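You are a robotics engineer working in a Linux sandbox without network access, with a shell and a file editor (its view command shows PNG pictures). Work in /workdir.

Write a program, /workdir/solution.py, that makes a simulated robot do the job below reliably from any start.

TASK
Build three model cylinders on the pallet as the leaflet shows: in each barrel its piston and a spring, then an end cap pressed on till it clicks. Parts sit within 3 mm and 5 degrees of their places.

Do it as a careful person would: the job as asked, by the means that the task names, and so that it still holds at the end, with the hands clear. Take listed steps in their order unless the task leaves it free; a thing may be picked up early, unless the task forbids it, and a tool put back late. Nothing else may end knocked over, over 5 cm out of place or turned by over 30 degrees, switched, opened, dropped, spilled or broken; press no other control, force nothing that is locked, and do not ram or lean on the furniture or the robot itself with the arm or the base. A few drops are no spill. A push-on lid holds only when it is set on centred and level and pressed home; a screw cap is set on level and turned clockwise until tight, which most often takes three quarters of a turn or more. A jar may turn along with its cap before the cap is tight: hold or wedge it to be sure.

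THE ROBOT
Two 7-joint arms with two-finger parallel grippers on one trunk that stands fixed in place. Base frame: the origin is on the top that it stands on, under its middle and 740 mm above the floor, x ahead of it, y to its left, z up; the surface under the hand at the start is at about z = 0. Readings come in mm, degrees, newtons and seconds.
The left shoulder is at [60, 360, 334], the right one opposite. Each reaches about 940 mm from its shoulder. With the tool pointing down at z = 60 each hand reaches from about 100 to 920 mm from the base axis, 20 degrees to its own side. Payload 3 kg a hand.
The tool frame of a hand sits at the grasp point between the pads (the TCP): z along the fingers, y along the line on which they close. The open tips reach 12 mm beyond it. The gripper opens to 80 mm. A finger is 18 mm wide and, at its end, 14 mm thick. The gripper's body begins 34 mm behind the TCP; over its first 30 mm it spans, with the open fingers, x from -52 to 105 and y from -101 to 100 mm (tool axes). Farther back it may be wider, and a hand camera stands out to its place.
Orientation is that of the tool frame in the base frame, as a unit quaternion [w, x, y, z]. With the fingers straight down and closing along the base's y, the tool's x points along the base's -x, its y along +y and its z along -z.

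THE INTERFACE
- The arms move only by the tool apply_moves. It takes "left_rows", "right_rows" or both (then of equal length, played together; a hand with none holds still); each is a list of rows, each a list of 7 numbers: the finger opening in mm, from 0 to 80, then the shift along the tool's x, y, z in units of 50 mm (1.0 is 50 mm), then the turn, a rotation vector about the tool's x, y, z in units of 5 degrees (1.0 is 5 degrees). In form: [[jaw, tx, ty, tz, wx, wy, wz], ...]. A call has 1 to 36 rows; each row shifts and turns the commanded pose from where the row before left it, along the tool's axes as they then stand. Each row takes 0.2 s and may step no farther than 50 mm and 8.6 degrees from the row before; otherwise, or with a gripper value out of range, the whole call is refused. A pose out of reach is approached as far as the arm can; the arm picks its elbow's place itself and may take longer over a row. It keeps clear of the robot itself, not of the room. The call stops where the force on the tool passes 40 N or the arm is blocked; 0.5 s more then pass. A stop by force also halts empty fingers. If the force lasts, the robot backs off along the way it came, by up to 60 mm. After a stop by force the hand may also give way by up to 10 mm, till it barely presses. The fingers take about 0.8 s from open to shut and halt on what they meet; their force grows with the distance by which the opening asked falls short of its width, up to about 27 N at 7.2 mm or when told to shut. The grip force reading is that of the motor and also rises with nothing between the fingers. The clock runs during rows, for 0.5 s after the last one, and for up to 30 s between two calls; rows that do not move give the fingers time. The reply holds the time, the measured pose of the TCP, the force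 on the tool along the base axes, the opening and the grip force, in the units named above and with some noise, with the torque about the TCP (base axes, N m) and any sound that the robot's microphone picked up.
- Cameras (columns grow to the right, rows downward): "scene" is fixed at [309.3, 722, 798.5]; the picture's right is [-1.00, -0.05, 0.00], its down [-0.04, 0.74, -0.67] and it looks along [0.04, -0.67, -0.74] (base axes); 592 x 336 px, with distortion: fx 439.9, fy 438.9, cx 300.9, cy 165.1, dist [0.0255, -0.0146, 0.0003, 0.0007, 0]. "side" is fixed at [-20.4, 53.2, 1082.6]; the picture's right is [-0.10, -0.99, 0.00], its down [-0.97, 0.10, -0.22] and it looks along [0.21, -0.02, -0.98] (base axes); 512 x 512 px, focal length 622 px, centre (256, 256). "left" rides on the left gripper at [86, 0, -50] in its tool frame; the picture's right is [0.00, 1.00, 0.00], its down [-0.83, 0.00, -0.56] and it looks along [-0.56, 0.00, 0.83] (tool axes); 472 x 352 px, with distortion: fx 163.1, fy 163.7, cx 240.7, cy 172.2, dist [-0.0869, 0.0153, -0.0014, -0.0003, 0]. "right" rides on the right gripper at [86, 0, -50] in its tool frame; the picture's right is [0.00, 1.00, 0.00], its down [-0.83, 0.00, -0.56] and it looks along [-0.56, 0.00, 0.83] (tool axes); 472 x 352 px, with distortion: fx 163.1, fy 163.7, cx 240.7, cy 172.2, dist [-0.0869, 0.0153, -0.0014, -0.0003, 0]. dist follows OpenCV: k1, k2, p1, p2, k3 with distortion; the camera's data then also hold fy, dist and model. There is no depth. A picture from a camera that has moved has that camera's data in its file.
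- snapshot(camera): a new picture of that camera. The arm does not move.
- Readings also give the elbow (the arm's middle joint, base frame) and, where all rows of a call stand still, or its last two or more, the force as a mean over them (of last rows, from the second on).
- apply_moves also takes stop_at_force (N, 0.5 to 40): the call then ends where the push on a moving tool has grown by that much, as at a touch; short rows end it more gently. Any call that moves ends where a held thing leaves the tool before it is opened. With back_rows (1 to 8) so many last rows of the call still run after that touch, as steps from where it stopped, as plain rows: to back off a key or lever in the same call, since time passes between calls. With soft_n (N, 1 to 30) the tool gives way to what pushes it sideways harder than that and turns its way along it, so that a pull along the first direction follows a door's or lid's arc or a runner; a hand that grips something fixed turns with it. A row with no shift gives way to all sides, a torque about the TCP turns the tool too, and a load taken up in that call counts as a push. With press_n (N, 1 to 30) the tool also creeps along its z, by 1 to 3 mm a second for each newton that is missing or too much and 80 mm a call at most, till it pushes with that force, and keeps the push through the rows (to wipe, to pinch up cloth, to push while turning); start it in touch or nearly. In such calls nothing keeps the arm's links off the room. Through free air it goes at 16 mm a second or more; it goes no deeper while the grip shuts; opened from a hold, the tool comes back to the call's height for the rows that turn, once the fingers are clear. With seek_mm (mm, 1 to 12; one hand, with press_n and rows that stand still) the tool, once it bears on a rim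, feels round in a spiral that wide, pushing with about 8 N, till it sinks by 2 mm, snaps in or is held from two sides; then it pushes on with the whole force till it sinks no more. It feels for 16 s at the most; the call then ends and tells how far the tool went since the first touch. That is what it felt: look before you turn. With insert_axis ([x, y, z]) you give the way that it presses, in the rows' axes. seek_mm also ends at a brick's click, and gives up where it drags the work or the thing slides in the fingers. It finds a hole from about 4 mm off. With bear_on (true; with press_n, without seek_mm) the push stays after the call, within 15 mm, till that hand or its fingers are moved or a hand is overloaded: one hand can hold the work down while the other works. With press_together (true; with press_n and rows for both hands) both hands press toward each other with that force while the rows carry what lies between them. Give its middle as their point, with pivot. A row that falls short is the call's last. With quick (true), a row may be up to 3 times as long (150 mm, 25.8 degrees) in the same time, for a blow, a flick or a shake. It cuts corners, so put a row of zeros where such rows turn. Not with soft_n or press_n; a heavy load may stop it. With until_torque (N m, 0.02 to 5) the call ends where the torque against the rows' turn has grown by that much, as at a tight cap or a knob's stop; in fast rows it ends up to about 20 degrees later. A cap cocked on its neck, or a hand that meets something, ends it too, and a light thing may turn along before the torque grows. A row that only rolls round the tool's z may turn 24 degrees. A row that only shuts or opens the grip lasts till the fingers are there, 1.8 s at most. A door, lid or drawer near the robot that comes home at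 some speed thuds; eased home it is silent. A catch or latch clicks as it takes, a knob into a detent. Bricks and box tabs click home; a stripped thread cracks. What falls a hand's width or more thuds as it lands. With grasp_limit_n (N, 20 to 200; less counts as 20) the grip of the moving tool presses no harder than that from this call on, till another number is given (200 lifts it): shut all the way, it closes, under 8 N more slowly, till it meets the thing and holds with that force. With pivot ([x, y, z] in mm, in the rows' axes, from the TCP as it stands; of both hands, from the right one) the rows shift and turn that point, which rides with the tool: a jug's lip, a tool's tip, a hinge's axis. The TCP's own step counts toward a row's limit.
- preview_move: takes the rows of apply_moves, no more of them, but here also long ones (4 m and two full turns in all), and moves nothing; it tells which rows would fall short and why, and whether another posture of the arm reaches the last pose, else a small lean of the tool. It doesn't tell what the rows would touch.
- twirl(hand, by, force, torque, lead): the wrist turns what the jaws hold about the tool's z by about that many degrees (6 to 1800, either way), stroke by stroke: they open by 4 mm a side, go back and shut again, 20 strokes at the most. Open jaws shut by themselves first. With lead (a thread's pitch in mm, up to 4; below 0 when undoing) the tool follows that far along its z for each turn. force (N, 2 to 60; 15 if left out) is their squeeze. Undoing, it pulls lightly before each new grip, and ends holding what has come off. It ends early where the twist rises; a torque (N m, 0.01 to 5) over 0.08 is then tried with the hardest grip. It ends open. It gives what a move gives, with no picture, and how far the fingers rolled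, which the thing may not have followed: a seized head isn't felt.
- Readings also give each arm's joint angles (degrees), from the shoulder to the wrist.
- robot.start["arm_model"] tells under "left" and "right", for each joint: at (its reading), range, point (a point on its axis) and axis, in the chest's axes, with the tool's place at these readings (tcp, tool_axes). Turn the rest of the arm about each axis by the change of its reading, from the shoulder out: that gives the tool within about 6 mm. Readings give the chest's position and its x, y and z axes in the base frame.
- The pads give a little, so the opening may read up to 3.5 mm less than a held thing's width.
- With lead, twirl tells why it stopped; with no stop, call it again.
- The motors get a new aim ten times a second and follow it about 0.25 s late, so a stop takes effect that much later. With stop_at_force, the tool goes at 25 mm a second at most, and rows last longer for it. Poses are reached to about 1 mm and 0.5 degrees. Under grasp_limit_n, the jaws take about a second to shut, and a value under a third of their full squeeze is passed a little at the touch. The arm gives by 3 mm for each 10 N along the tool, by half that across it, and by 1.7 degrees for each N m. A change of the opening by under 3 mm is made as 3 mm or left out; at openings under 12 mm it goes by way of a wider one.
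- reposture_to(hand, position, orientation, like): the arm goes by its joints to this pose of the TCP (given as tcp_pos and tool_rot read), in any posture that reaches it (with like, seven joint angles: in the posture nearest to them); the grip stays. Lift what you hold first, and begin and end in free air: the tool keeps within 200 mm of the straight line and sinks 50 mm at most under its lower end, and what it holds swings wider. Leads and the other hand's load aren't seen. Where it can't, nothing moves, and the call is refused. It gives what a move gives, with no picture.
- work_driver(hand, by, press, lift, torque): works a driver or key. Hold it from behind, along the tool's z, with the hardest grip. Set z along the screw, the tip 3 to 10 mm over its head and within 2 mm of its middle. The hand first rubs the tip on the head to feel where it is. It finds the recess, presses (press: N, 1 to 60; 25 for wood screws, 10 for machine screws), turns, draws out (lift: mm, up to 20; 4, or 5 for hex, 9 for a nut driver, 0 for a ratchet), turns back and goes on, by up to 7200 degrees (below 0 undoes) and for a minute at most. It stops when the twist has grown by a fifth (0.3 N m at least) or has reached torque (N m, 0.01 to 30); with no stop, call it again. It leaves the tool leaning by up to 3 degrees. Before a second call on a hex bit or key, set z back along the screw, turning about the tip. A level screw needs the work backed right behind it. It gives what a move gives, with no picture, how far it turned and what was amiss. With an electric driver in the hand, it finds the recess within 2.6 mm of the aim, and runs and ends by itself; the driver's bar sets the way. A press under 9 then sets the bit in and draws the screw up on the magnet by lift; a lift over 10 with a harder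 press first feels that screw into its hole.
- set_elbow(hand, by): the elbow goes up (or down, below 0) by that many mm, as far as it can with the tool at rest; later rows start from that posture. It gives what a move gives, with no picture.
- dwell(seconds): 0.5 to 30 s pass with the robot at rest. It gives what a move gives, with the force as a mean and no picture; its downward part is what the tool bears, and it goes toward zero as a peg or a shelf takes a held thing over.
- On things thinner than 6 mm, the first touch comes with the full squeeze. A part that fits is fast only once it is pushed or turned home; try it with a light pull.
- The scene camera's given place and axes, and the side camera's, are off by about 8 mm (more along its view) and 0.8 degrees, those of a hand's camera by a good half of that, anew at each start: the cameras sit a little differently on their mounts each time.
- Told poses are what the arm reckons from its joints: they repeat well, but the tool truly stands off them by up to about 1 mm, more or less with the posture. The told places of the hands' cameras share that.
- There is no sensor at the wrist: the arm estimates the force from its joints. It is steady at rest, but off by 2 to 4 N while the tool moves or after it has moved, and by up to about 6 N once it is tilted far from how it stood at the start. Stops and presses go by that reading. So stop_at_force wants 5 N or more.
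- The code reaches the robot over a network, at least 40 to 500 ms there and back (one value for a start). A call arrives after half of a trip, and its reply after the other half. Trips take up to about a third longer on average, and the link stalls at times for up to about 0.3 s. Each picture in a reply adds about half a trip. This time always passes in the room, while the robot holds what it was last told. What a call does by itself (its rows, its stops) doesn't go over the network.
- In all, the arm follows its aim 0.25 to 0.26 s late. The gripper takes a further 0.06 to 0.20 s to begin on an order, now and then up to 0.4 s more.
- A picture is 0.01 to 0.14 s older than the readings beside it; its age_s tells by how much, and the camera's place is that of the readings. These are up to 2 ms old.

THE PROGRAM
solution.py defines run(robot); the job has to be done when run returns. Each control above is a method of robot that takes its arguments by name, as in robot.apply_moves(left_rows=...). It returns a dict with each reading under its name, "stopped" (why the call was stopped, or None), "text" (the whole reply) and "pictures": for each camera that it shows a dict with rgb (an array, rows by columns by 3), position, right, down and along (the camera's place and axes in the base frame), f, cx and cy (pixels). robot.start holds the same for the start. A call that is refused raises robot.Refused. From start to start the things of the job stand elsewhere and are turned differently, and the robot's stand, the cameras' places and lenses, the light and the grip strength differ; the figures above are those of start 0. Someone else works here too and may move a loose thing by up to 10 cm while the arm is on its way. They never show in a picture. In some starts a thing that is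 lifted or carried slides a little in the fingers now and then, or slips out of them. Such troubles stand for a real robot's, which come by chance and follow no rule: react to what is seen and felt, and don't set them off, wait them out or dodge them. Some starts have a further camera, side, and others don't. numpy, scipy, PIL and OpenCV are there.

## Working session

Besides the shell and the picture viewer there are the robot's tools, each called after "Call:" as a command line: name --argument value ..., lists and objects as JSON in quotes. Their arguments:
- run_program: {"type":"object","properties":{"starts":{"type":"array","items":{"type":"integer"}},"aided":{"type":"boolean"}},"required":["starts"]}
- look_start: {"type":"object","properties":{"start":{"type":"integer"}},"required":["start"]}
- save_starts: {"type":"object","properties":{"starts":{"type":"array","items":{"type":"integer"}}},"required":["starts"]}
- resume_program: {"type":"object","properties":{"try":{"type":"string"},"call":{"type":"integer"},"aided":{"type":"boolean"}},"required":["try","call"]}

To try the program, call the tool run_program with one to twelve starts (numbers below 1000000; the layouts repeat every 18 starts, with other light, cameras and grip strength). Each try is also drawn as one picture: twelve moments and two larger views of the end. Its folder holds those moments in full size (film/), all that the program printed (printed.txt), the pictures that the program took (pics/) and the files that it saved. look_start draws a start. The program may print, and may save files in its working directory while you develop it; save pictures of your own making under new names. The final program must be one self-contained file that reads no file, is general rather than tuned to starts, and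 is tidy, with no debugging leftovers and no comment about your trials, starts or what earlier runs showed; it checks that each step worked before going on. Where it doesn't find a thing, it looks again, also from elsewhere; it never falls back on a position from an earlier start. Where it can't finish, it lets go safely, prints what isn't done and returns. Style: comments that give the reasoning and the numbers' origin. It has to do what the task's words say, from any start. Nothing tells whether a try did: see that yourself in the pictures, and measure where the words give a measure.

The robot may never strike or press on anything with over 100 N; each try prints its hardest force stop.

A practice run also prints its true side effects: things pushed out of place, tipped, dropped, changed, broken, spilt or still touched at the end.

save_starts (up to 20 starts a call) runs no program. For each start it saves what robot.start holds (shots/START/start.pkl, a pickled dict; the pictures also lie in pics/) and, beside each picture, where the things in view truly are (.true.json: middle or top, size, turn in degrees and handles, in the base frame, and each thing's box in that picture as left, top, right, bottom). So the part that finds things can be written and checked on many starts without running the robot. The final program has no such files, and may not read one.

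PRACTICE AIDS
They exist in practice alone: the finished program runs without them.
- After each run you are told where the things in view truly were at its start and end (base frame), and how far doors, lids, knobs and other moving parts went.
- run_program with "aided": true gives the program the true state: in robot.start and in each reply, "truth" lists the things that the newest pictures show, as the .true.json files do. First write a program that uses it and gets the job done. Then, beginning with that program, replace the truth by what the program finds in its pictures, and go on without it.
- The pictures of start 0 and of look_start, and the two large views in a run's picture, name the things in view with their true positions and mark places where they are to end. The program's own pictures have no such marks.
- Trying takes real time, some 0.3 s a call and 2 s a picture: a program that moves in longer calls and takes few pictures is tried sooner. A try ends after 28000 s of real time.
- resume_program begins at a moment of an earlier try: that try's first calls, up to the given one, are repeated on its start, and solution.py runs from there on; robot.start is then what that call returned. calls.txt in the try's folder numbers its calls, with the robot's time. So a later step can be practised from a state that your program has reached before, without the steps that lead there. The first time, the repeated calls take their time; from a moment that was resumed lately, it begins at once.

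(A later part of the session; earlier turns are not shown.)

```bash
cd /workdir && wc -l src/*.py && cat src/00_head.py && cat dev/build.py
```

```text
   254 src/00_head.py
   731 src/20_vision.py
   237 src/30_arm.py
   211 src/40_room.py
   306 src/45_pilot.py
   472 src/50_job.py
    93 src/90_log.py
    25 src/93_exp.py
    38 src/94_drop.py
    16 src/95_slip.py
  2383 total
"""Build three model cylinders on the pallet, as the leaflet shows.

Units are mm, degrees and newtons. Places are in the robot's base frame,
whose z = 0 is the table top, unless they are said to be in the tool frame.
"""
from collections import Counter, namedtuple
from contextlib import suppress
from copy import copy
from dataclasses import dataclass, field
from functools import cached_property
from itertools import islice, product

import cv2
import numpy as np
from scipy import ndimage
from scipy.optimize import least_squares
from scipy.spatial.distance import cdist
from scipy.spatial.transform import Rotation

UP = np.array([0.0, 0.0, 1.0])
COMPASS = np.array([(np.cos(turn), np.sin(turn), 0) for turn in np.arange(32) * np.pi / 16])

# --------------------------------------------------------------------------
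# The kit
# --------------------------------------------------------------------------

# Every part is a stack of cylinders (radius, bottom, top), counted from its
# foot. `rims` are the circles (radius, height) that show as edges, which
# chamfers and the piston's seal move a little. `bore` is the radius of the
# opening in its top. `grip` is the height of the TCP over the foot with the
# fingers straight down: as deep as it can be while the tips, 12 mm lower,
# still clear what the part is put into. `width` is the diameter there.
Shape = namedtuple("Shape", "name stack rims bore grip width")
BARREL = Shape("barrel", ((18.0, 0.0, 32.0),),
               ((17.7, 0.4), (17.9, 31.8), (13.5, 32.2)), 13.0, 27.0, 36.0)
PISTON = Shape("piston", ((12.3, 0.0, 8.0), (5.0, 8.0, 44.0)),
               ((12.4, 3.0), (12.2, 7.7), (4.9, 8.1), (5.0, 42.8)), 0.0, 42.5, 10.0)
SPRING = Shape("spring", ((8.4, 0.0, 17.0),),
               ((8.3, 1.2), (8.3, 16.4), (6.9, 16.9)), 6.8, 17.0, 16.8)
CAP = Shape("cap", ((12.0, 0.0, 2.5), (18.0, 2.5, 12.0)),
            ((12.0, 0.0), (17.9, 3.0), (18.1, 10.9), (5.4, 12.6)), 5.7, 15.0, 36.0)
# The rim of a piston's foot is lost in shadow unless the piston lies.
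PISTON_FOOT = (12.2, 0.2)

SHAPE_OF = {
    "red barrel": BARREL, "black barrel": BARREL, "silver barrel": BARREL,
    "brass piston": PISTON, "nylon piston": PISTON,
    "spring": SPRING, "cap": CAP,
}

# The leaflet's plan. The pallet's own x points away from its orange strip,
# its y to the left of that; the fourth pocket, (29, 53), stays empty. The
# leaflet's steps go layer by layer: all barrels, all pistons, and so on.
PLAN = (
    ((-29.0, 53.0), ("red barrel", "brass piston", "spring", "cap")),
    ((-29.0, -53.0), ("black barrel", "nylon piston", "spring", "cap")),
    ((29.0, -53.0), ("silver barrel", "brass piston", "spring", "cap")),
)
KIT = Counter(kind for _, kinds in PLAN for kind in kinds)

# The pallet is a block of 110 x 160 mm with pockets 6 mm deep, raised over a
# plate of 100 x 200 mm. SEAT is the height of each part's foot in a finished
# cylinder: on the pocket's floor, on the barrel's 4 mm floor, on the piston's
# disc, and with the cap's shoulder on the barrel's rim.
PALLET_TOP = 53.3
PLATE_TOP = 14.0
PALLET_CORNERS = np.array([*product((-55, 55), (-80, 80), [PALLET_TOP]),
                           *product((-50, 50), (-100, 100), (0, PLATE_TOP))])
PALLET_HALF = np.array([55.0, 80.0])
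POCKETS = tuple(product((-29, 29), (-53, 53)))
POCKET_RADIUS = 19.3
STRIP_X = (-53.0, -45.0)
SEAT = {BARREL: 47.0, PISTON: 51.0, SPRING: 59.0, CAP: 76.5}
RIM = SEAT[BARREL] + 32

# The leaflet stands like a tent: 420 mm wide, 265 mm high, its ridge 134 mm
# and its rear foot 193 mm behind its front edge.
LEAFLET_HALF = 210.0
LEAFLET_RIDGE = np.array([134.0, 0.0, 265.0])
LEAFLET_REAR = np.array([193.0, 0.0, 0.0])
LEAFLET_CORNERS = np.array([corner + np.array([0, side * LEAFLET_HALF, 0])
                            for corner in (0, LEAFLET_RIDGE, LEAFLET_REAR) for side in (-1, 1)])


@dataclass(eq=False)
class Part:
    """A part, with the middle of its foot and the way from there to its top."""
    kind: str
    foot: np.ndarray
    axis: np.ndarray = field(default_factory=UP.copy)

    @property
    def shape(self):
        return SHAPE_OF[self.kind]

    @property
    def height(self):
        return self.shape.stack[-1][2]

    @property
    def middle(self):
        return self.foot + self.axis * self.height / 2

    @property
    def lowest(self):
        return self.hull()[:, 2].min()

    @property
    def highest(self):
        return self.hull()[:, 2].max()

    @property
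    def standing(self):
        return self.axis[2] > 0.95

    @property
    def lying(self):
        return bool(abs(self.axis[2]) <= 0.95)

    def resting_at(self, spot):
        """The part, shifted so that it rests with its middle over the spot."""
        return self.moved(np.eye(3), spot - flat(self.middle) - UP * self.lowest)

    def moved(self, rot, shift):
        return Part(self.kind, rot @ self.foot + shift, rot @ self.axis)

    def ring(self, radius, height, count):
        """Points on a circle round the axis, and their outward directions."""
        across = np.cross(self.axis, np.eye(3)[np.abs(self.axis).argmin()])
        across = unit(across)
        turn = np.linspace(0, 2 * np.pi, count, endpoint=False)[:, None]
        out = np.cos(turn) * across + np.sin(turn) * np.cross(self.axis, across)
        return self.foot + height * self.axis + radius * out, out

    def hull(self):
        """Points on the outside, at most 10 mm apart."""
        return np.vstack([
            self.ring(radius, height, 16)[0]
            for radius, bottom, top in self.shape.stack
            for height in np.linspace(bottom, top, int((top - bottom) / 10) + 2)])


@dataclass(eq=False)
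class Site:
    """One pocket of the pallet, what belongs in it and what is in it."""
    offset: tuple
    kinds: tuple
    parts: list = field(default_factory=list)
    clicked: bool = False

    @property
    def layer(self):
        """The index of the part at hand. A cap stays at hand till it has clicked."""
        return min(len(self.parts), len(self.kinds) - 1)

    @property
    def wanted(self):
        return self.kinds[self.layer]

    def seated(self, pallet, kind=None):
        """A part, by default the wanted one, where it belongs."""
        kind = kind or self.wanted
        return Part(kind, pallet.place([*self.offset, SEAT[SHAPE_OF[kind]]]))


class Lost(Exception):
    """The held part has slipped out of the fingers."""


class Hindered(Exception):
    """A move found no way, or didn't get to its end."""


class Trouble(Exception):
    """Something that trying again won't mend."""


# --------------------------------------------------------------------------
# Geometry
# --------------------------------------------------------------------------

def first(entry):
    return entry[0]


def unit(vector):
    return vector / np.linalg.norm(vector, axis=-1, keepdims=True)


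def turn_by(degrees):
    """The rotation matrix of a rotation vector."""
    return cv2.Rodrigues(np.radians(np.asarray(degrees, float)))[0]


def turn_of(rot):
    """The rotation vector of a rotation matrix."""
    return np.degrees(Rotation.from_matrix(rot).as_rotvec())


def bearing(vector):
    return np.degrees(np.arctan2(vector[1], vector[0]))


def wrapped(angle):
    return (angle + 180) % 360 - 180


def flat(point):
    return np.array([point[0], point[1], 0.0])


class Frame(namedtuple("Frame", "origin yaw")):
    """Where a thing that stands level is, and how it is turned."""

    def place(self, points):
        return np.asarray(points) @ turn_by(UP * self.yaw).T + self.origin


class Pose(namedtuple("Pose", "pos yaw pitch")):
    """A tool pose whose closing line is level.

    At yaw 0 and pitch 0 the fingers point down and the camera is on the
    robot's side. A positive pitch raises the camera and swings the
    fingertips under it. Yaw isn't wrapped, so that it tells how the last
    joint is wound.
    """

    @property
    def rot(self):
        return turn_by(UP * self.yaw) @ turn_by([0, 180 + self.pitch, 0])

    def shifted(self, by):
        return self._replace(pos=self.pos + by)

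    def backed(self, by):
        return self.shifted(-by * self.rot[:, 2])

    def at_height(self, z):
        return self.shifted((z - self.pos[2]) * UP)

    def toward(self, other, share):
        return Pose(*(a + (b - a) * share for a, b in zip(self, other)))


def subdivided(path, step, turn):
    """The poses after path[0], at most `step` mm and `turn` degrees apart."""
    poses = []
    for a, b in zip(path, path[1:]):
        count = max(np.linalg.norm(b.pos - a.pos) / step,
                    np.hypot(b.yaw - a.yaw, b.pitch - a.pitch) / turn)
        count = max(1, int(np.ceil(count)))
        poses += [a.toward(b, (i + 1) / count) for i in range(count)]
    return poses

import sys,glob
parts=sorted(f for f in glob.glob('/workdir/src/*.py') if not f.split('/')[-1].startswith('9'))
src=''.join(open(f).read() for f in parts)
open('/workdir/dev/sol.py','w').write(src)
for extra in sys.argv[1:]:
    if extra!='-': src+='\n'+open(f'/workdir/src/{extra}.py').read()
if sys.argv[1:]: open('/workdir/solution.py','w').write(src.rstrip()+'\n')
```

```bash
cd /workdir && cat src/50_job.py
```

```text
# --------------------------------------------------------------------------
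# The job
# --------------------------------------------------------------------------

# Places of the camera for a look over one arm's half of the table: x, y to
# the arm's side, and yaw to that side. The overview is taken from 360 mm,
# which keeps the fingers above the leaflet while its place is unknown.
OVERVIEW = ((385, 380, 0), (330, 190, -15), (330, 10, -20))
SWEEP = ((385, 420, 0), (290, 440, 15), (260, 520, 65), (260, 230, -30), (385, 220, 0),
         (385, 20, -10), (220, 50, -25), (230, 60, -80))
SECOND_SWEEP = ((430, 560, 20), (200, 560, 50), (330, 330, 0), (440, 290, -20),
                (300, 130, -10), (230, 200, -90), (170, 0, -45))
# Views round a point: yaw, pitch, and the camera's way back from it and over it.
ROUND_VIEWS = ((0, 0, 60, 150), (-60, 0, 50, 130), (-35, 28, 15, 160), (0, 30, 10, 170),
               (60, 0, 50, 130), (35, -10, 60, 130), (0, 0, 40, 110))

# Parts go in if they are within 1.5 mm. After a miss, the places round about
# are tried, first toward and away from the camera, where sight is least sure.
PECKS = ((0, 0), (-1.5, 0), (1.5, 0), (0, 1.5), (0, -1.5), (-3, 0), (3, 0))

# A part takes 2 steps, or 4 if it has to be set down between, and 4 more for
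# each fall.
STEPS_PER_PART = 24


def sweep_poses(arm, places, height):
    return [aimed((x, y * arm.side, height), yaw * arm.side, 15) for x, y, yaw in places]


def poses_round(arm, point):
    poses = []
    for yaw, pitch, back, height in ROUND_VIEWS:
        yaw = yaw * arm.side + arm.azimuth(point) * 0.7
        poses.append(aimed(point + turn_by(UP * yaw) @ [-back, 0, height], yaw, pitch))
    return poses


class Job:

    def __init__(self, robot):
        self.robot = robot
        self.arms = [Arm(robot, "left"), Arm(robot, "right")]
        self.room = Room(self.arms)
        self.pilot = Pilot(self.arms, self.room)
        self.planner = Planner(self.arms, self.room)
        self.aim = None             # (arm, pose) of the step under way
        self.unfound = Counter()    # what the last search didn't find
        self.begun = False          # whether any part has been reached for
        self.fruitless = 0          # times in a row that there was nothing to take

    # ---- looking

    def survey(self):
        """Find the pallet and the leaflet, learn how the cameras sit, find the parts."""
        for arm in self.arms:
            arm.follow([self.room.risen(arm.pose, 370)])
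        views = []
        for places in (OVERVIEW, SWEEP, SECOND_SWEEP):
            for arm in self.pilot.in_turn():
                views += self.pilot.pictures(arm, sweep_poses(arm, places, 360))
            pallet, leaflet = find_pallet(views), find_leaflet(views)
            if pallet and leaflet:
                break
        else:
            raise Trouble("the pallet or the leaflet is not to be found")
        self.room.furnish(pallet, leaflet)
        for arm in self.pilot.in_turn():
            self.calibrate(arm, pallet)
        middle = np.mean([arm.pallet.origin for arm in self.arms], axis=0)
        self.room.furnish(Frame(middle, self.arms[0].pallet.yaw), find_leaflet(views) or leaflet)
        self.search()

    def calibrate(self, arm, pallet):
        """Picture the pallet from several sides, till the pictures agree."""
        for higher in (0, 20, 40):
            top = pallet.origin + (PALLET_TOP + higher) * UP
            views = self.pilot.pictures(arm, poses_round(arm, top))
            if len(views) >= 4:
                lens_fix, seen, share = fit_camera(views, pallet)
                # A good fit puts over nine tenths of the edges in place.
                if share > 0.75:
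                    arm.lens_fix, arm.pallet = lens_fix, seen
                    return
        raise Trouble(f"the {arm.name} hand's camera doesn't make out the pallet")

    def search(self):
        """Find the loose parts anew; from more places if some aren't found at first."""
        room, views, known = self.room, [], self.room.loose
        for places, height in ((SWEEP, 290), (SECOND_SWEEP, 290 - 20 * self.fruitless)):
            for arm in self.pilot.in_turn():
                views += self.pilot.pictures(arm, sweep_poses(arm, places, height))
            room.first_views = room.first_views or list(views)
            room.loose, scan, doubts = [], Scan(views, room), 0
            for part in scan.candidates():
                if self.is_as_expected(part, known):
                    room.loose.append(part)
                elif doubts < 4:
                    doubts += not self.examine(part, scan)
            known, self.unfound = known + room.loose, room.missing()
            if not self.unfound:
                return

    def is_as_expected(self, part, known):
        """Whether the part stands where it stood, or the work hasn't begun."""
        return part.standing and part.lowest < 5 and (not self.begun or any(
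            other.kind == part.kind and other.standing
            and np.linalg.norm(other.foot - part.foot) < 6 for other in known))

    def examine(self, guess, scan=None):
        """Look at a place from close by and all round; note the part if it is there.

        Where the hand has no room for that, the scan's pictures have to do.
        """
        self.room.loose.append(guess)
        views = []
        for arm in self.pilot.in_turn():
            for higher in (10, 60):
                if len(views) < 4:
                    views += self.pilot.pictures(arm, poses_round(arm, guess.middle + higher * UP))
            if len(views) >= 3:
                break
        else:
            views += scan.nearest_views(guess.middle) if scan else []
        part = views and recognise(views, guess, self.room, scan.bears_out if scan else bool)
        self.room.loose[-1:] = [part] if part else []
        return bool(part)

    # ---- taking

    def fetch(self, site):
        """Take a part of the kind that the site wants."""
        if self.fruitless or self.room.missing() - self.unfound:
            self.search()
        self.fruitless += 1
        for grasps in self.planner.grasp_groups(site):
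            for arm in dict.fromkeys(grasp.arm for grasp in grasps):
                self.fruitless = 0
                self.pilot.use(arm)
                for _, part, pose in [grasp for grasp in grasps if grasp.arm is arm][:6]:
                    arm.jaw = opening(part, pose)
                    if self.pilot.way(arm, pose.backed(70), pose, self.room.risen(pose, 150)):
                        self.aim = arm, pose
                        self.pick(arm, part, pose)
                        if not arm.held:
                            self.planner.failed.append(self.aim)
                        return
                    self.planner.failed.append((arm, pose))
        if self.fruitless > 2:
            self.fruitless = 0
            raise Trouble("it is not to be found, or lies where no hand fits")
        self.pilot.recover()

    def track(self, arm, part, views, within):
        """Look at the part again; False if it has moved too far for the plan to hold."""
        view = arm.look()
        if self.room.hides(part, view.eye):
            return True
        views.append(view)
        seen = sight_part(views, part)
        if seen is None:
            self.room.loose.remove(part)
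            return False
        steady = np.linalg.norm(seen.middle - part.middle) < within and seen.axis @ part.axis > 0.99
        part.foot, part.axis = seen.foot, seen.axis
        return steady

    def pick(self, arm, part, pose):
        """Take the part, looking at it from above, from close by and between the fingers."""
        def aim():
            return pose.shifted(part.middle - expected)

        self.begun = True
        views, expected = [], part.middle
        self.pilot.overhead(arm, part.middle, pose, (75, 110, 150, 190))
        if not self.track(arm, part, views, 4):
            return
        # The tips stop 8 mm over the part before they go round it.
        over = part.highest + 8 + tip_depth(pose.pitch) - pose.pos[2]
        over /= np.cos(np.radians(pose.pitch))
        self.pilot.reach(arm, aim().backed(70), aim().backed(over))
        if self.track(arm, part, views, 2.5):
            free = arm.slide([aim().pos - arm.pos], 3, stop_at_force=TOUCH)
            # Beside the robot's body the arm may stop a little short, which still leaves a hold.
            if np.linalg.norm(aim().pos - arm.pos) > (6 if free else 3):
                raise Hindered
            # Tilted back, the camera is now too near the table to tell distances.
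            if pose.pitch < -10 or self.track(arm, part, views, 2.5):
                self.room.loose.remove(part)
                arm.open_to(0)
                if arm.grips(part.shape) or part.lying and not arm.is_empty:
                    arm.take(part)
                else:
                    arm.open_to(opening(part, pose) + 4)
        arm.follow([arm.pose.backed(70)], step=25)

    # ---- putting

    def release(self, arm, shape):
        arm.held = None
        arm.open_to(max(letting_go(shape), arm.read("grip_width") + 10))
        arm.follow([arm.pose.backed(60)], step=20)

    def put_down(self, arm, site):
        """Set the held part down where it can be taken in a better way."""
        for pose, resting in islice(self.planner.set_downs(arm, site), 16):
            above = pose.shifted(40 * UP)
            if self.pilot.way(arm, above, pose, pose.backed(60), self.room.risen(pose, 150)):
                self.aim = arm, pose
                # The last 14 mm are felt, in case the part has slid down in the fingers.
                self.pilot.reach(arm, above, pose.shifted(14 * UP))
                arm.slide([(pose.pos[2] - 1 - arm.pos[2]) * UP], 2, stop_at_force=TOUCH)
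                self.release(arm, resting.shape)
                return self.examine(resting)
            self.planner.failed.append((arm, pose))
        raise Hindered

    def stance(self, arm, site, pitch):
        """A pose at the site that the hand has a way to, or None."""
        for pose in self.planner.insertions(arm, site, pitch):
            if self.pilot.way(arm, pose.at_height(150), pose):
                self.aim = arm, pose
                return pose
            self.planner.failed.append((arm, pose))
        return None

    def any_stance(self, site):
        for arm in self.pilot.in_turn():
            pose = self.stance(arm, site, 0.0)
            if pose:
                return arm, pose
        raise Hindered

    def sight_seat(self, arm, site, pose):
        """The wanted part where it belongs, as seen from above; None if the barrel is gone."""
        part = site.seated(arm.pallet)
        self.pilot.overhead(arm, part.foot, pose, (150, 190))
        view = arm.look()
        arm.held = sight_held(view, arm.held)
        if not site.parts:
            part.foot[:2] = sight_pocket(view, site, self.room.built())[:2]
            return part
        barrel = sight_part([view], site.parts[0])
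        # A barrel has 1.3 mm of play in its pocket.
        if barrel is None or np.linalg.norm(flat(barrel.foot - part.foot)) > 4.5:
            site.parts.clear()
            return None
        part.foot[:2] = barrel.foot[:2]
        return part

    def insert(self, arm, site):
        """Put the held part in at the site; False if it is still in the hand."""
        if arm.held.kind != site.wanted or arm.holds_askew or abs(arm.upright_pitch) > 16:
            return False
        pose = self.stance(arm, site, arm.upright_pitch)
        seated = pose and self.sight_seat(arm, site, pose)
        if not seated:
            return False
        entry = max([PALLET_TOP] + [part.highest for part in site.parts])

        def hovering(aside, gap):
            foot = flat(seated.foot) + turn_by(UP * pose.yaw) @ [*aside, entry + gap]
            return arm.placing(foot, pose.yaw, arm.upright_pitch)

        self.pilot.reach(arm, hovering((0, 0), 25), hovering((0, 0), 10))
        for aside in PECKS:
            arm.held = sight_held(arm.look(), arm.held)
            if abs(arm.upright_pitch - pose.pitch) > 12:
                break
            if abs(arm.upright_pitch - arm.pose.pitch) > 2:
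                arm.follow([hovering(aside, 10)], step=10)
            arm.line_up(hovering(aside, 6).pos)
            if self.lower(arm, seated, entry):
                site.parts.append(seated)
                self.release(arm, seated.shape)
                self.check(arm, site, pose)
                return True
            arm.slide([(hovering(aside, 10).pos[2] - arm.pos[2]) * UP], 8)
        self.planner.failed.append((arm, pose))
        return False

    @staticmethod
    def lower(arm, seated, entry):
        """Lower the held part toward its seat; False if it stops short."""
        # A cap is only set on here: it is let go 1 mm over its catch.
        goal = RIM if seated.shape is CAP else seated.foot[2] - 1
        if seated.shape is not BARREL:
            # The fingertips stay over the barrel's rim, and the part falls the rest.
            tips = arm.pos[2] - tip_depth(arm.pose.pitch)
            goal = max(goal, arm.carried().foot[2] - (tips - RIM - 1))
        for force in (TOUCH, FIRM):
            arm.slide([(goal - arm.carried().foot[2]) * UP], 2, stop_at_force=force)
            foot = arm.carried().foot[2]
            # A miss stops at least 4 mm short, on a pocket's edge.
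            if foot - max(goal, seated.foot[2]) < 3:
                return True
            if foot > entry - 5:
                break
        return False

    def shows(self, arm, pose, part):
        """Whether the part is seen in its seat. Glare may hide it from one height."""
        for heights in ((115, 150), (145, 180)):
            self.pilot.overhead(arm, part.foot, pose, heights)
            if shows_seated(arm.look(), part):
                return True
        return False

    def check(self, arm, site, pose):
        """The part that was felt to go in must be seen there, or found nowhere else."""
        if not self.shows(arm, pose, site.parts[-1]):
            part = site.parts.pop()
            self.search()
            if part.kind in self.unfound:
                site.parts.append(part)

    def seek_dropped(self, site):
        """Search for a part that fell. If it's nowhere else, it may have fallen in."""
        self.pilot.recover()
        self.search()
        if site.wanted in self.unfound:
            arm, pose = self.any_stance(site)
            part = site.seated(arm.pallet)
            if self.shows(arm, pose, part):
                site.parts.append(part)

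    # ---- closing

    def sight_cap(self, arm, site, pose):
        """The middle of the pocket, and the way from there to the cap's axis."""
        cap = site.parts[-1]
        self.pilot.overhead(arm, cap.foot, pose, (115, 150))
        view = arm.look()
        pocket = sight_pocket(view, site, self.room.built())
        return pocket, flat((sight_part([view], cap) or cap).foot - pocket)

    def grip_cap(self, arm, point, yaw):
        """Grip a cap on its barrel by the upper half; False if there is none.

        The fingertips then stand 5 mm over the barrel's rim, which leaves room
        for the cap's way home and for the pads' give.
        """
        pose = Pose(flat(point) + (RIM + 18) * UP, yaw, 0.0)
        arm.jaw = letting_go(CAP)
        self.pilot.reach(arm, pose.shifted(30 * UP), pose)
        arm.line_up(pose.pos)
        arm.open_to(0)
        return arm.grips(CAP)

    def has_clicked(self):
        """Whether more catches have been heard to take than caps are known to be home."""
        return sum(arm.snaps for arm in self.arms) > sum(site.clicked for site in self.room.sites)

    def press(self, arm):
        """Press the gripped cap home; True if it has clicked."""
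        # Under load the arm also gives outward, by a quarter of its give along the tool.
        push = -UP - 0.25 * unit(flat(arm.pos - arm.shoulder))
        commanded = arm.pos
        # The catch takes about 15 N, which is 8 mm of command with the cap's own 2 mm.
        for depth in (10, 3, 3):
            pressed = arm.slide([push * depth], 2, stop_at_force=35)
            commanded = commanded + push * depth if pressed else arm.pos
            if not pressed or self.has_clicked() or arm.read("force")[2] > 32:
                break
        arm.slide([arm.pos - commanded], 2)
        return self.has_clicked()

    def centre(self, arm, site, pose):
        """Let go of the closed cylinder, and see to it that it stands mid-pocket.

        Else the barrel's play there (1.3 mm), the piston's in the barrel (0.7)
        and the spring's on the rod (1.8) may add up to more than the 3 mm allowed.
        """
        for _ in range(3):
            let_go_at = arm.pos
            self.release(arm, CAP)
            _, off = self.sight_cap(arm, site, pose)
            if np.linalg.norm(off) < 0.6:
                return
            # Shut where they were opened, the fingers don't shift the cylinder.
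            if self.grip_cap(arm, let_go_at, pose.yaw):
                with suppress(Hindered):
                    # The lift is half of the pocket's depth.
                    arm.line_up(arm.pos - np.clip(off, -1.3, 1.3), lift=3)
        self.release(arm, CAP)

    def close(self, site):
        """Press the cap till it clicks."""
        arm, pose = self.any_stance(site)
        pocket, _ = self.sight_cap(arm, site, pose)
        if not self.grip_cap(arm, pocket, pose.yaw):
            site.parts.pop()
        elif self.press(arm):
            site.clicked = True
            return self.centre(arm, site, pose)
        else:
            self.planner.failed.append(self.aim)
        return self.release(arm, CAP)

    # ---- one step, and all of them

    def advance(self, site):
        """Do the next thing that the site needs."""
        holder = next((arm for arm in self.arms if arm.held), None)
        try:
            if holder:
                if not self.insert(holder, site):
                    self.put_down(holder, site)
            elif len(site.parts) == len(site.kinds):
                self.close(site)
            else:
                self.fetch(site)
        except Lost:
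            self.seek_dropped(site)

    def attempt(self, step, *arguments):
        """Do a step. If a move fails, note the pose, get clear and return False."""
        self.aim = None
        try:
            step(*arguments)
            return True
        except (Hindered, self.robot.Refused):
            if self.aim:
                self.planner.failed.append(self.aim)
            with suppress(Hindered, Lost, self.robot.Refused):
                self.pilot.recover()
            return False

    def build(self):
        """Work layer by layer, as the leaflet's steps do."""
        if not any(self.attempt(self.survey) for _ in range(3)):
            raise Trouble("the arms can't get round the table")
        waiting, steps = list(self.room.sites), Counter()
        while waiting:
            site = min(waiting, key=lambda site: site.layer)
            steps[site, site.layer] += 1
            try:
                if steps[site, site.layer] > STEPS_PER_PART:
                    raise Trouble("all tries failed")
                self.attempt(self.advance, site)
            except Trouble as trouble:
                print(f"Giving up on the {site.wanted} for the {site.kinds[0]}: {trouble}.")
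                waiting.remove(site)
            if site.clicked:
                waiting.remove(site)

    def let_go(self, arm):
        """Set down what the hand still holds: on a free spot, else right below."""
        with suppress(Lost):
            if arm.held and not self.attempt(self.put_down, arm, self.room.sites[0]) and arm.held:
                arm.slide([-arm.carried().lowest * UP], 5, stop_at_force=TOUCH)
                self.attempt(self.release, arm, arm.held.shape)

    def finish(self):
        for arm in self.arms:
            self.let_go(arm)
        for arm in self.arms:
            self.attempt(self.pilot.park, arm)
        for site in self.room.sites:
            if not site.clicked:
                print(f"Not done: the cylinder with the {site.kinds[0]},",
                      f"from its {site.wanted} on.")


def run(robot):
    job = Job(robot)
    try:
        job.build()
    except Trouble as trouble:
        print(f"Stopping: {trouble}.")
    job.finish()
```

```bash
cd /workdir && cat src/30_arm.py src/40_room.py
```

```text
# --------------------------------------------------------------------------
# One arm
# --------------------------------------------------------------------------

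CAMERA_AT = np.array([86.0, 0.0, -50.0])    # tool frame, as documented
ROWS_PER_CALL = 36
ROW_TURN = 8.0                              # a row may turn 8.6 degrees
TOUCH = 7.0                                 # the force reading wanders by up to 4 N
FIRM = 12.0                                 # more than a part that merely rubs


def tip_depth(pitch):
    """How far the lowest corner of a finger (18 wide, 12 long) is under the TCP."""
    angle = np.radians(pitch)
    return 12 * np.cos(angle) + 9 * abs(np.sin(angle))


def aimed(camera, yaw, pitch):
    """The tool pose that puts the hand's camera at the given point."""
    pose = Pose(np.asarray(camera, float), yaw, pitch)
    return pose.shifted(-pose.rot @ CAMERA_AT)


class Arm:
    """Moves one arm, and knows which poses it can take with ease."""

    def __init__(self, robot, name):
        self.robot, self.name = robot, name
        self.side = 1 if name == "left" else -1
        self.reply = robot.start
        self.jaw = float(np.clip(self.read("grip_width"), 0, 80))
        self.held = None                # a Part in the tool frame
        self.lens_fix = np.zeros(6)     # see View
        self.pallet = None              # the pallet's Frame as this arm reckons
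        self.parked = False
        self.snaps = 0                  # heard while this arm was at work
        model = robot.start["arm_model"][name]
        self.model = {key: np.array(value, float) for key, value in model.items()}
        self.chest = np.array(robot.start["chest position"], float)
        self.shoulder = self.chest + self.model["point"][1]

    def read(self, what):
        return self.reply[f"{self.name}_{what}"]

    @property
    def pos(self):
        return np.array(self.read("tcp_pos"), float)

    @property
    def rot(self):
        return Rotation.from_quat(np.roll(self.read("tool_rot"), -1)).as_matrix()

    @property
    def pose(self):
        rot = self.rot
        # The last joint tells which turn of the yaw the hand is in.
        wound = self.azimuth(self.pos) + self.side * self.read("joint angles")[6]
        yaw = wound + wrapped(bearing(rot[:, 1]) - 90 - wound)
        return Pose(self.pos, yaw, np.degrees(np.arctan2(rot[2, 0], -rot[2, 2])))

    def azimuth(self, point):
        return bearing(point - self.shoulder)

    def radius(self, point):
        return np.linalg.norm(flat(point - self.shoulder))

    def windings(self, yaw, point):
        """The turns of this yaw that the last joint (-209 to 119) allows there."""
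        return [turn for turn in wrapped(yaw) + np.array([-360, 0, 360])
                if -195 <= self.side * (turn - self.azimuth(point)) <= 105]

    # ---- kinematics

    def chain(self, angles):
        """The joints' points and axes, and the tool's place and axes."""
        rot, shift, points, axes = np.eye(3), self.chest, [], []
        for point, axis, by in zip(self.model["point"], self.model["axis"],
                                   angles - self.model["at"]):
            points.append(rot @ point + shift)
            axes.append(rot @ unit(axis))
            turn = turn_by(axes[-1] * by)
            rot, shift = turn @ rot, turn @ (shift - points[-1]) + points[-1]
        return (np.array(points), np.array(axes), rot @ self.model["tcp"] + shift,
                rot @ self.model["tool_axes"].T)

    def posture(self, pose):
        """Joint angles and points for the pose with the elbow up, or None."""
        goal = pose.rot
        azimuth = self.azimuth(pose.backed(200).pos)
        angles = np.array([-self.side * azimuth, 20, 0, 130, 0, 40,
                           self.side * (pose.yaw - azimuth)])
        free = [0, 1, 3, 4, 5, 6]       # joint 3 at zero keeps the elbow up
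        for _ in range(40):
            points, axes, pos, rot = self.chain(angles)
            # 300 mm weigh as much as a radian.
            miss = np.r_[(pose.pos - pos) / 300, np.radians(turn_of(goal @ rot.T))]
            if np.linalg.norm(miss) < 0.005:
                return angles, points
            rates = np.c_[np.cross(axes, pos - points) / 300, axes][free]
            step = rates @ np.linalg.solve(rates.T @ rates + 0.001 * np.eye(6), miss)
            angles[free] += np.degrees(step) / max(1, np.abs(step).max() / 0.4)
        return None

    def strain(self, angles):
        """0 for an easy posture, 1 and more where a joint is nearly at its end.

        Near an end the arm swings its elbow out or flips its wrist, and then
        its links are no longer where they were planned to be. Joint 4 counts
        as straight at 30 degrees, and joint 5 as flipping at 110.
        """
        low, high = self.model["range"].T.copy()
        low[3], low[4], high[4] = 30, -110, 110
        room = np.minimum(angles - low, high - angles).min()
        return max(0.0, (14 - room) / 10)

    # ---- commands

    def rows(self, poses):
        pos, rot, rows = self.pos, self.rot, []
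        for pose in poses:
            rows.append([self.jaw, *(rot.T @ (pose.pos - pos) / 50),
                         *(turn_of(rot.T @ pose.rot) / 5)])
            pos, rot = pose.pos, pose.rot
        return [[float(value) for value in row] for row in rows]

    def play(self, rows, **options):
        """Play rows; True unless something stopped them."""
        for start in range(0, len(rows), ROWS_PER_CALL):
            batch = {f"{self.name}_rows": rows[start:start + ROWS_PER_CALL]}
            self.reply = self.robot.apply_moves(**batch, **options)
            self.snaps += "snap" in self.reply["text"]
            stopped = self.reply["stopped"] or ""
            if self.held and ("left the tool" in stopped or self.is_empty):
                self.held = None
                raise Lost
            if stopped:
                return False
        return True

    def follow(self, path, step=40.0):
        """Go through the poses, which are taken to be in free air."""
        self.parked = False
        done = self.play(self.rows(subdivided([self.pose, *path], step, ROW_TURN)))
        if not done or np.linalg.norm(self.pos - path[-1].pos) > 6:
            raise Hindered

    @property
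    def elbow_is_out(self):
        """Joint 3 stays within 40 degrees unless the arm had to swing its elbow."""
        return abs(self.read("joint angles")[2]) > 45

    def raise_elbow(self):
        """The arm keeps a swung elbow, and later winds its shoulder up with it."""
        if self.elbow_is_out:
            with suppress(self.robot.Refused):
                self.reply = self.robot.set_elbow(hand=self.name, by=300)

    def reposture(self, pose):
        """Go to the pose by the joints, into the posture with the elbow up."""
        self.parked = False
        self.reply = self.robot.reposture_to(
            hand=self.name, position=pose.pos.tolist(), like=self.posture(pose)[0].tolist(),
            orientation=np.roll(Rotation.from_matrix(pose.rot).as_quat(), 1).tolist())

    def allows(self, path):
        """Whether the robot's own check passes the path."""
        poses = subdivided([self.pose, *path], 200, 45)[:ROWS_PER_CALL]
        reply = self.robot.preview_move(**{f"{self.name}_rows": self.rows(poses)})
        return "fall short" not in reply["text"]

    def slide(self, shifts, step, **options):
        """Shift the tool by each of `shifts` in turn, without turning it."""
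        rows = []
        for shift in shifts:
            count = max(1, int(np.ceil(np.linalg.norm(shift) / step)))
            move = self.rot.T @ shift / count / 50
            rows += [[self.jaw, *map(float, move), 0.0, 0.0, 0.0]] * count
        return self.play(rows, **options)

    def open_to(self, width):
        self.jaw = float(width)
        self.slide([np.zeros(3)], 1)

    def line_up(self, goal, lift=6):
        """Bring the TCP within 0.3 mm of the upright line through `goal`.

        Joint friction swallows small steps, and leaves an error that depends
        on the way the arm last went. So each correction is made on a short
        way up, and ends going down, as the insertion will.
        """
        for _ in range(4):
            miss = goal - self.pos
            if np.linalg.norm(miss[:2]) < 0.3:
                return
            if not self.slide([miss + lift * UP, -lift * UP, np.zeros(3)], 6, stop_at_force=FIRM):
                raise Hindered

    def grips(self, shape):
        """The pads give, so a held part reads up to 3.5 mm under its width."""
        return -4.5 < self.read("grip_width") - shape.width < 1.5

    @property
    def is_empty(self):
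        """Whether the fingers have shut on nothing. The thinnest grip reads 6.5 mm."""
        return self.read("grip_width") < 4

    @property
    def holds_askew(self):
        """Whether the held part points along the closing line, more or less."""
        return abs(self.held.axis[1]) > 0.3

    @property
    def upright_pitch(self):
        """The pitch at which the held part stands upright."""
        return np.degrees(np.arctan2(self.held.axis[0], -self.held.axis[2]))

    def carried(self):
        """The held part in the base frame."""
        return self.held.moved(self.rot, self.pos)

    def take(self, part):
        """Note the part, given in the base frame, as being in the hand."""
        self.held = part.moved(self.rot.T, -self.rot.T @ self.pos)
        if not self.holds_askew:
            # The pads turn it square to their closing line.
            self.held.axis = unit(self.held.axis * [1, 0, 1])

    def placing(self, foot, yaw, pitch):
        """The pose that puts the held part's foot at the given point."""
        pose = Pose(foot, yaw, pitch)
        return pose.shifted(-pose.rot @ self.held.foot)

    def look(self):
        picture = self.robot.snapshot(camera=self.name)["pictures"][self.name]
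        return View(picture, self)


# --------------------------------------------------------------------------
# Keeping clear of things
# --------------------------------------------------------------------------

CLEAR = 4.0         # least room between the hand and anything else
TIGHT = 1.5         # or this, where nothing else will do: the balls have 1 mm to spare
ROOMY = 15.0        # more room than this is no better


def hand_boxes(jaw):
    """Boxes (low corner, high corner) in the tool frame that hold the hand.

    The documented span, x -52 to 105 and y +-101, is filled only by a narrow
    plug and the camera; the body between them is 66 mm thick, and 50 mm at
    its ends. The fingers bend outward above their pads.
    """
    half = jaw / 2
    boxes = [((-33, -69, -130), (33, 69, -34)),         # body
             ((-25, -102, -130), (25, 102, -34)),
             ((-52, -18, -130), (0, 18, -45)),          # plug
             ((0, -22, -110), (88, 22, -40)),           # camera
             ((0, -22, -110), (106, 22, -56)),
             ((0, -22, -110), (118, 22, -68)),
             ((-50, -50, -260), (50, 50, -100))]        # wrist
    for inner, outer, width, back, front in ((half, half + 14, 9, -7, 12),
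                                             (half, half + 27, 11, -34, -7)):
        boxes += [((-width, inner, back), (width, outer, front)),
                  ((-width, -outer, back), (width, -inner, front))]
    return np.array(boxes, float)


SEEN_BOXES = [0, 1, 7, 8, 9, 10]    # those that the hand's camera sees


def hand_depth(pitch):
    """How far the hand's lowest corner is under the TCP."""
    down = np.array([-np.sin(np.radians(pitch)), 0, np.cos(np.radians(pitch))])
    return (hand_boxes(0) * down).max(1).sum(1).max()


def balls(points, radius):
    return np.c_[points, np.full(len(points), float(radius))]


def lattice(corner, *sides, spacing):
    """Points that fill the parallelogram or box spanned by `sides`."""
    shares = [np.linspace(0, 1, int(np.linalg.norm(side) / spacing) + 2)
              for side in sides]
    return np.array(corner) + np.array(list(product(*shares))) @ np.array(sides)


def pallet_balls(pallet):
    """The block's top, and the flat plate, 100 x 200 mm, that it is bolted to."""
    x, y = PALLET_HALF - 3
    top = lattice((-x, -y, PALLET_TOP - 3), (2 * x, 0, 0), (0, 2 * y, 0), spacing=7)
    plate = lattice((-48, -98, PLATE_TOP - 4), (96, 0, 0), (0, 196, 0), spacing=7)
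    return balls(pallet.place(np.vstack([top, plate])), 4)


def leaflet_balls(leaflet):
    """Its two slopes, with 4 mm to spare for the doubt about where it stands."""
    width = np.array([0, 2 * LEAFLET_HALF, 0])
    inset = np.array([5, -LEAFLET_HALF, 0])
    front = lattice(inset, width, LEAFLET_RIDGE, spacing=12)
    rear = lattice(LEAFLET_REAR - width / 2, width, LEAFLET_RIDGE - LEAFLET_REAR,
                   spacing=12)
    return balls(leaflet.place(np.vstack([front, rear])), 9)


def partition_balls():
    """A partition stands behind the table, 750 mm ahead or a little more."""
    return balls(lattice((765, -700, 0), (0, 1400, 0), (0, 0, 520), spacing=40), 30)


def robot_balls(arms):
    """The arms' feet and the post between them, grown by the berth that the
    robot keeps from itself, so that few plans fail its own check."""
    found = [(0, 0, 0, 62), (-70, 0, 0, 62), (30, 0, 98, 52), (55, 0, 98, 48), (0, 0, 60, 52)]
    found += [(0, 0, z, 60) for z in range(100, 400, 30)]
    for arm in arms:
        x, y, _ = arm.shoulder
        found += [(x - back, y, z, 96) for z in (0, 20) for back in (0, 45, 90)]
        found += [(x, y, z, 84) for z in range(50, 400, 25)]
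    return np.array(found, float)


def clearance(pose, jaw, obstacles, held=None):
    """The room between the hand, with what it holds, and the obstacles (balls).

    The table is allowed as near as 2 mm, which grasps of low parts need.
    """
    if pose.pos[2] - hand_depth(pose.pitch) < 2:
        return 0.0
    boxes = hand_boxes(jaw)
    if held is not None:
        hull = held.hull()
        boxes = np.vstack([boxes, [[hull.min(0), hull.max(0)]]])
    middle, half = boxes.mean(1), (boxes[:, 1] - boxes[:, 0]) / 2
    local = (obstacles[:, :3] - pose.pos) @ pose.rot
    spare = obstacles[:, 3:] + ROOMY
    near = ((local > boxes[:, 0].min(0) - spare)
            & (local < boxes[:, 1].max(0) + spare)).all(1)
    gaps = np.maximum(np.abs(local[near, None] - middle) - half, 0)
    gaps = np.linalg.norm(gaps, axis=2) - obstacles[near, 3:]
    return gaps.min(initial=ROOMY)


class Room:
    """What stands on the table, and how an arm gets past it."""

    def __init__(self, arms):
        self.robot = robot_balls(arms)
        self.pallet = self.leaflet = None
        self.fixtures = np.zeros((0, 4))
        self.first_views = []       # of the table before the work began
        self.loose = []
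        self.sites = [Site(*entry) for entry in PLAN]

    def furnish(self, pallet, leaflet):
        self.pallet, self.leaflet = pallet, leaflet
        self.fixtures = np.vstack([pallet_balls(pallet), leaflet_balls(leaflet),
                                   partition_balls()])

    def built(self):
        return [part for site in self.sites for part in site.parts]

    def missing(self):
        """The kinds of the kit that are neither built in nor known to be loose."""
        return KIT - Counter(part.kind for part in self.loose + self.built())

    def is_table(self, point):
        """Whether the place under the point is free of fixtures and the robot's feet."""
        taken = np.vstack([self.fixtures, self.robot])
        gaps = np.linalg.norm(taken[:, :3] - flat(point) - 8 * UP, axis=1) - taken[:, 3]
        return gaps.min() > 3

    def things(self, but=()):
        hulls = [balls(part.hull(), 1.5) for part in self.loose + self.built()
                 if part not in but]
        return np.vstack([self.fixtures, *hulls])

    def obstacles(self, but=()):
        return np.vstack([self.robot, self.things(but)])

    def hides(self, part, eye):
        """Whether something stands between the eye and the part's middle."""
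        others = self.things(but=[part])
        ray = lattice(eye, part.middle - eye, spacing=3)
        return (cdist(others[:, :3], ray) - others[:, 3:]).min() < 2

    def strain(self, arm, pose):
        """The arm's strain at the pose; infinite if its wrist would hit something."""
        found = arm.posture(pose)
        if found is None:
            return np.inf
        angles, points = found
        elbow, wrist, flange = points[3], points[5], points[6]
        # The links near the wrist are up to 130 mm thick.
        for point in (wrist, (wrist + flange) / 2, wrist + (elbow - wrist) / 3):
            gaps = np.linalg.norm(self.fixtures[:, :3] - point, axis=1)
            if min(point[2], gaps.min(initial=np.inf)) < 85:
                return np.inf
        return arm.strain(angles)

    def is_free(self, arm, path):
        """Whether the hand has room all along. It may start with less, if
        that doesn't shrink on the first leg."""
        obstacles = self.obstacles()
        at_start = clearance(path[0], arm.jaw, obstacles, arm.held)
        return all(clearance(pose, arm.jaw, obstacles, arm.held) >= least
                   for leg, least in ((path[:2], min(CLEAR, max(at_start - 1, 0.5))),
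                                      (path[1:], CLEAR))
                   for pose in subdivided(leg, 15, 8))

    def routes(self, arm, goal):
        """Free paths to the goal: straight, or up, round the shoulder and down.

        Going round the shoulder keeps the joints between their values at the
        two ends. The lowest height carries a piston 10 mm over the cylinders,
        the highest over the leaflet. An end that lies between the robot's
        feet is left or entered from the front.
        """
        if np.isinf(self.strain(arm, goal)):
            return
        start = arm.pose
        near = np.linalg.norm(start.pos - goal.pos) < 130 and abs(start.yaw - goal.yaw) < 30
        if near and min(start.pos[2], goal.pos[2]) > 55 and self.is_free(arm, [start, goal]):
            yield [goal]
        for height, fronts in product((150, 200, 260, 330), ((0, 0), (110, 0), (0, 110))):
            up, down = (self.risen(pose, height) for pose in (start, goal))
            out, back = (pose.shifted([front, 0, 0]) for pose, front in zip((up, down), fronts))
            arc = []
            for share in np.linspace(0, 1, 5):
                pose = out.toward(back, share)
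                radius, azimuth = (
                    measure(out.pos) * (1 - share) + measure(back.pos) * share
                    for measure in (arm.radius, arm.azimuth))
                pos = flat(arm.shoulder) + turn_by(UP * azimuth) @ [radius, 0, pose.pos[2]]
                arc.append(pose._replace(pos=pos))
            path = [up, *arc, down, goal]
            if (self.is_free(arm, [start, *path])
                    and max(self.strain(arm, pose) for pose in arc[1:]) < 1.2):
                yield path

    @staticmethod
    def risen(pose, height):
        """The pose, drawn back along the fingers to at least that height."""
        rise = max(0.0, height - pose.pos[2])
        back = min(rise / np.cos(np.radians(pose.pitch)), 80)
        return pose.backed(back).at_height(pose.pos[2] + rise)
```

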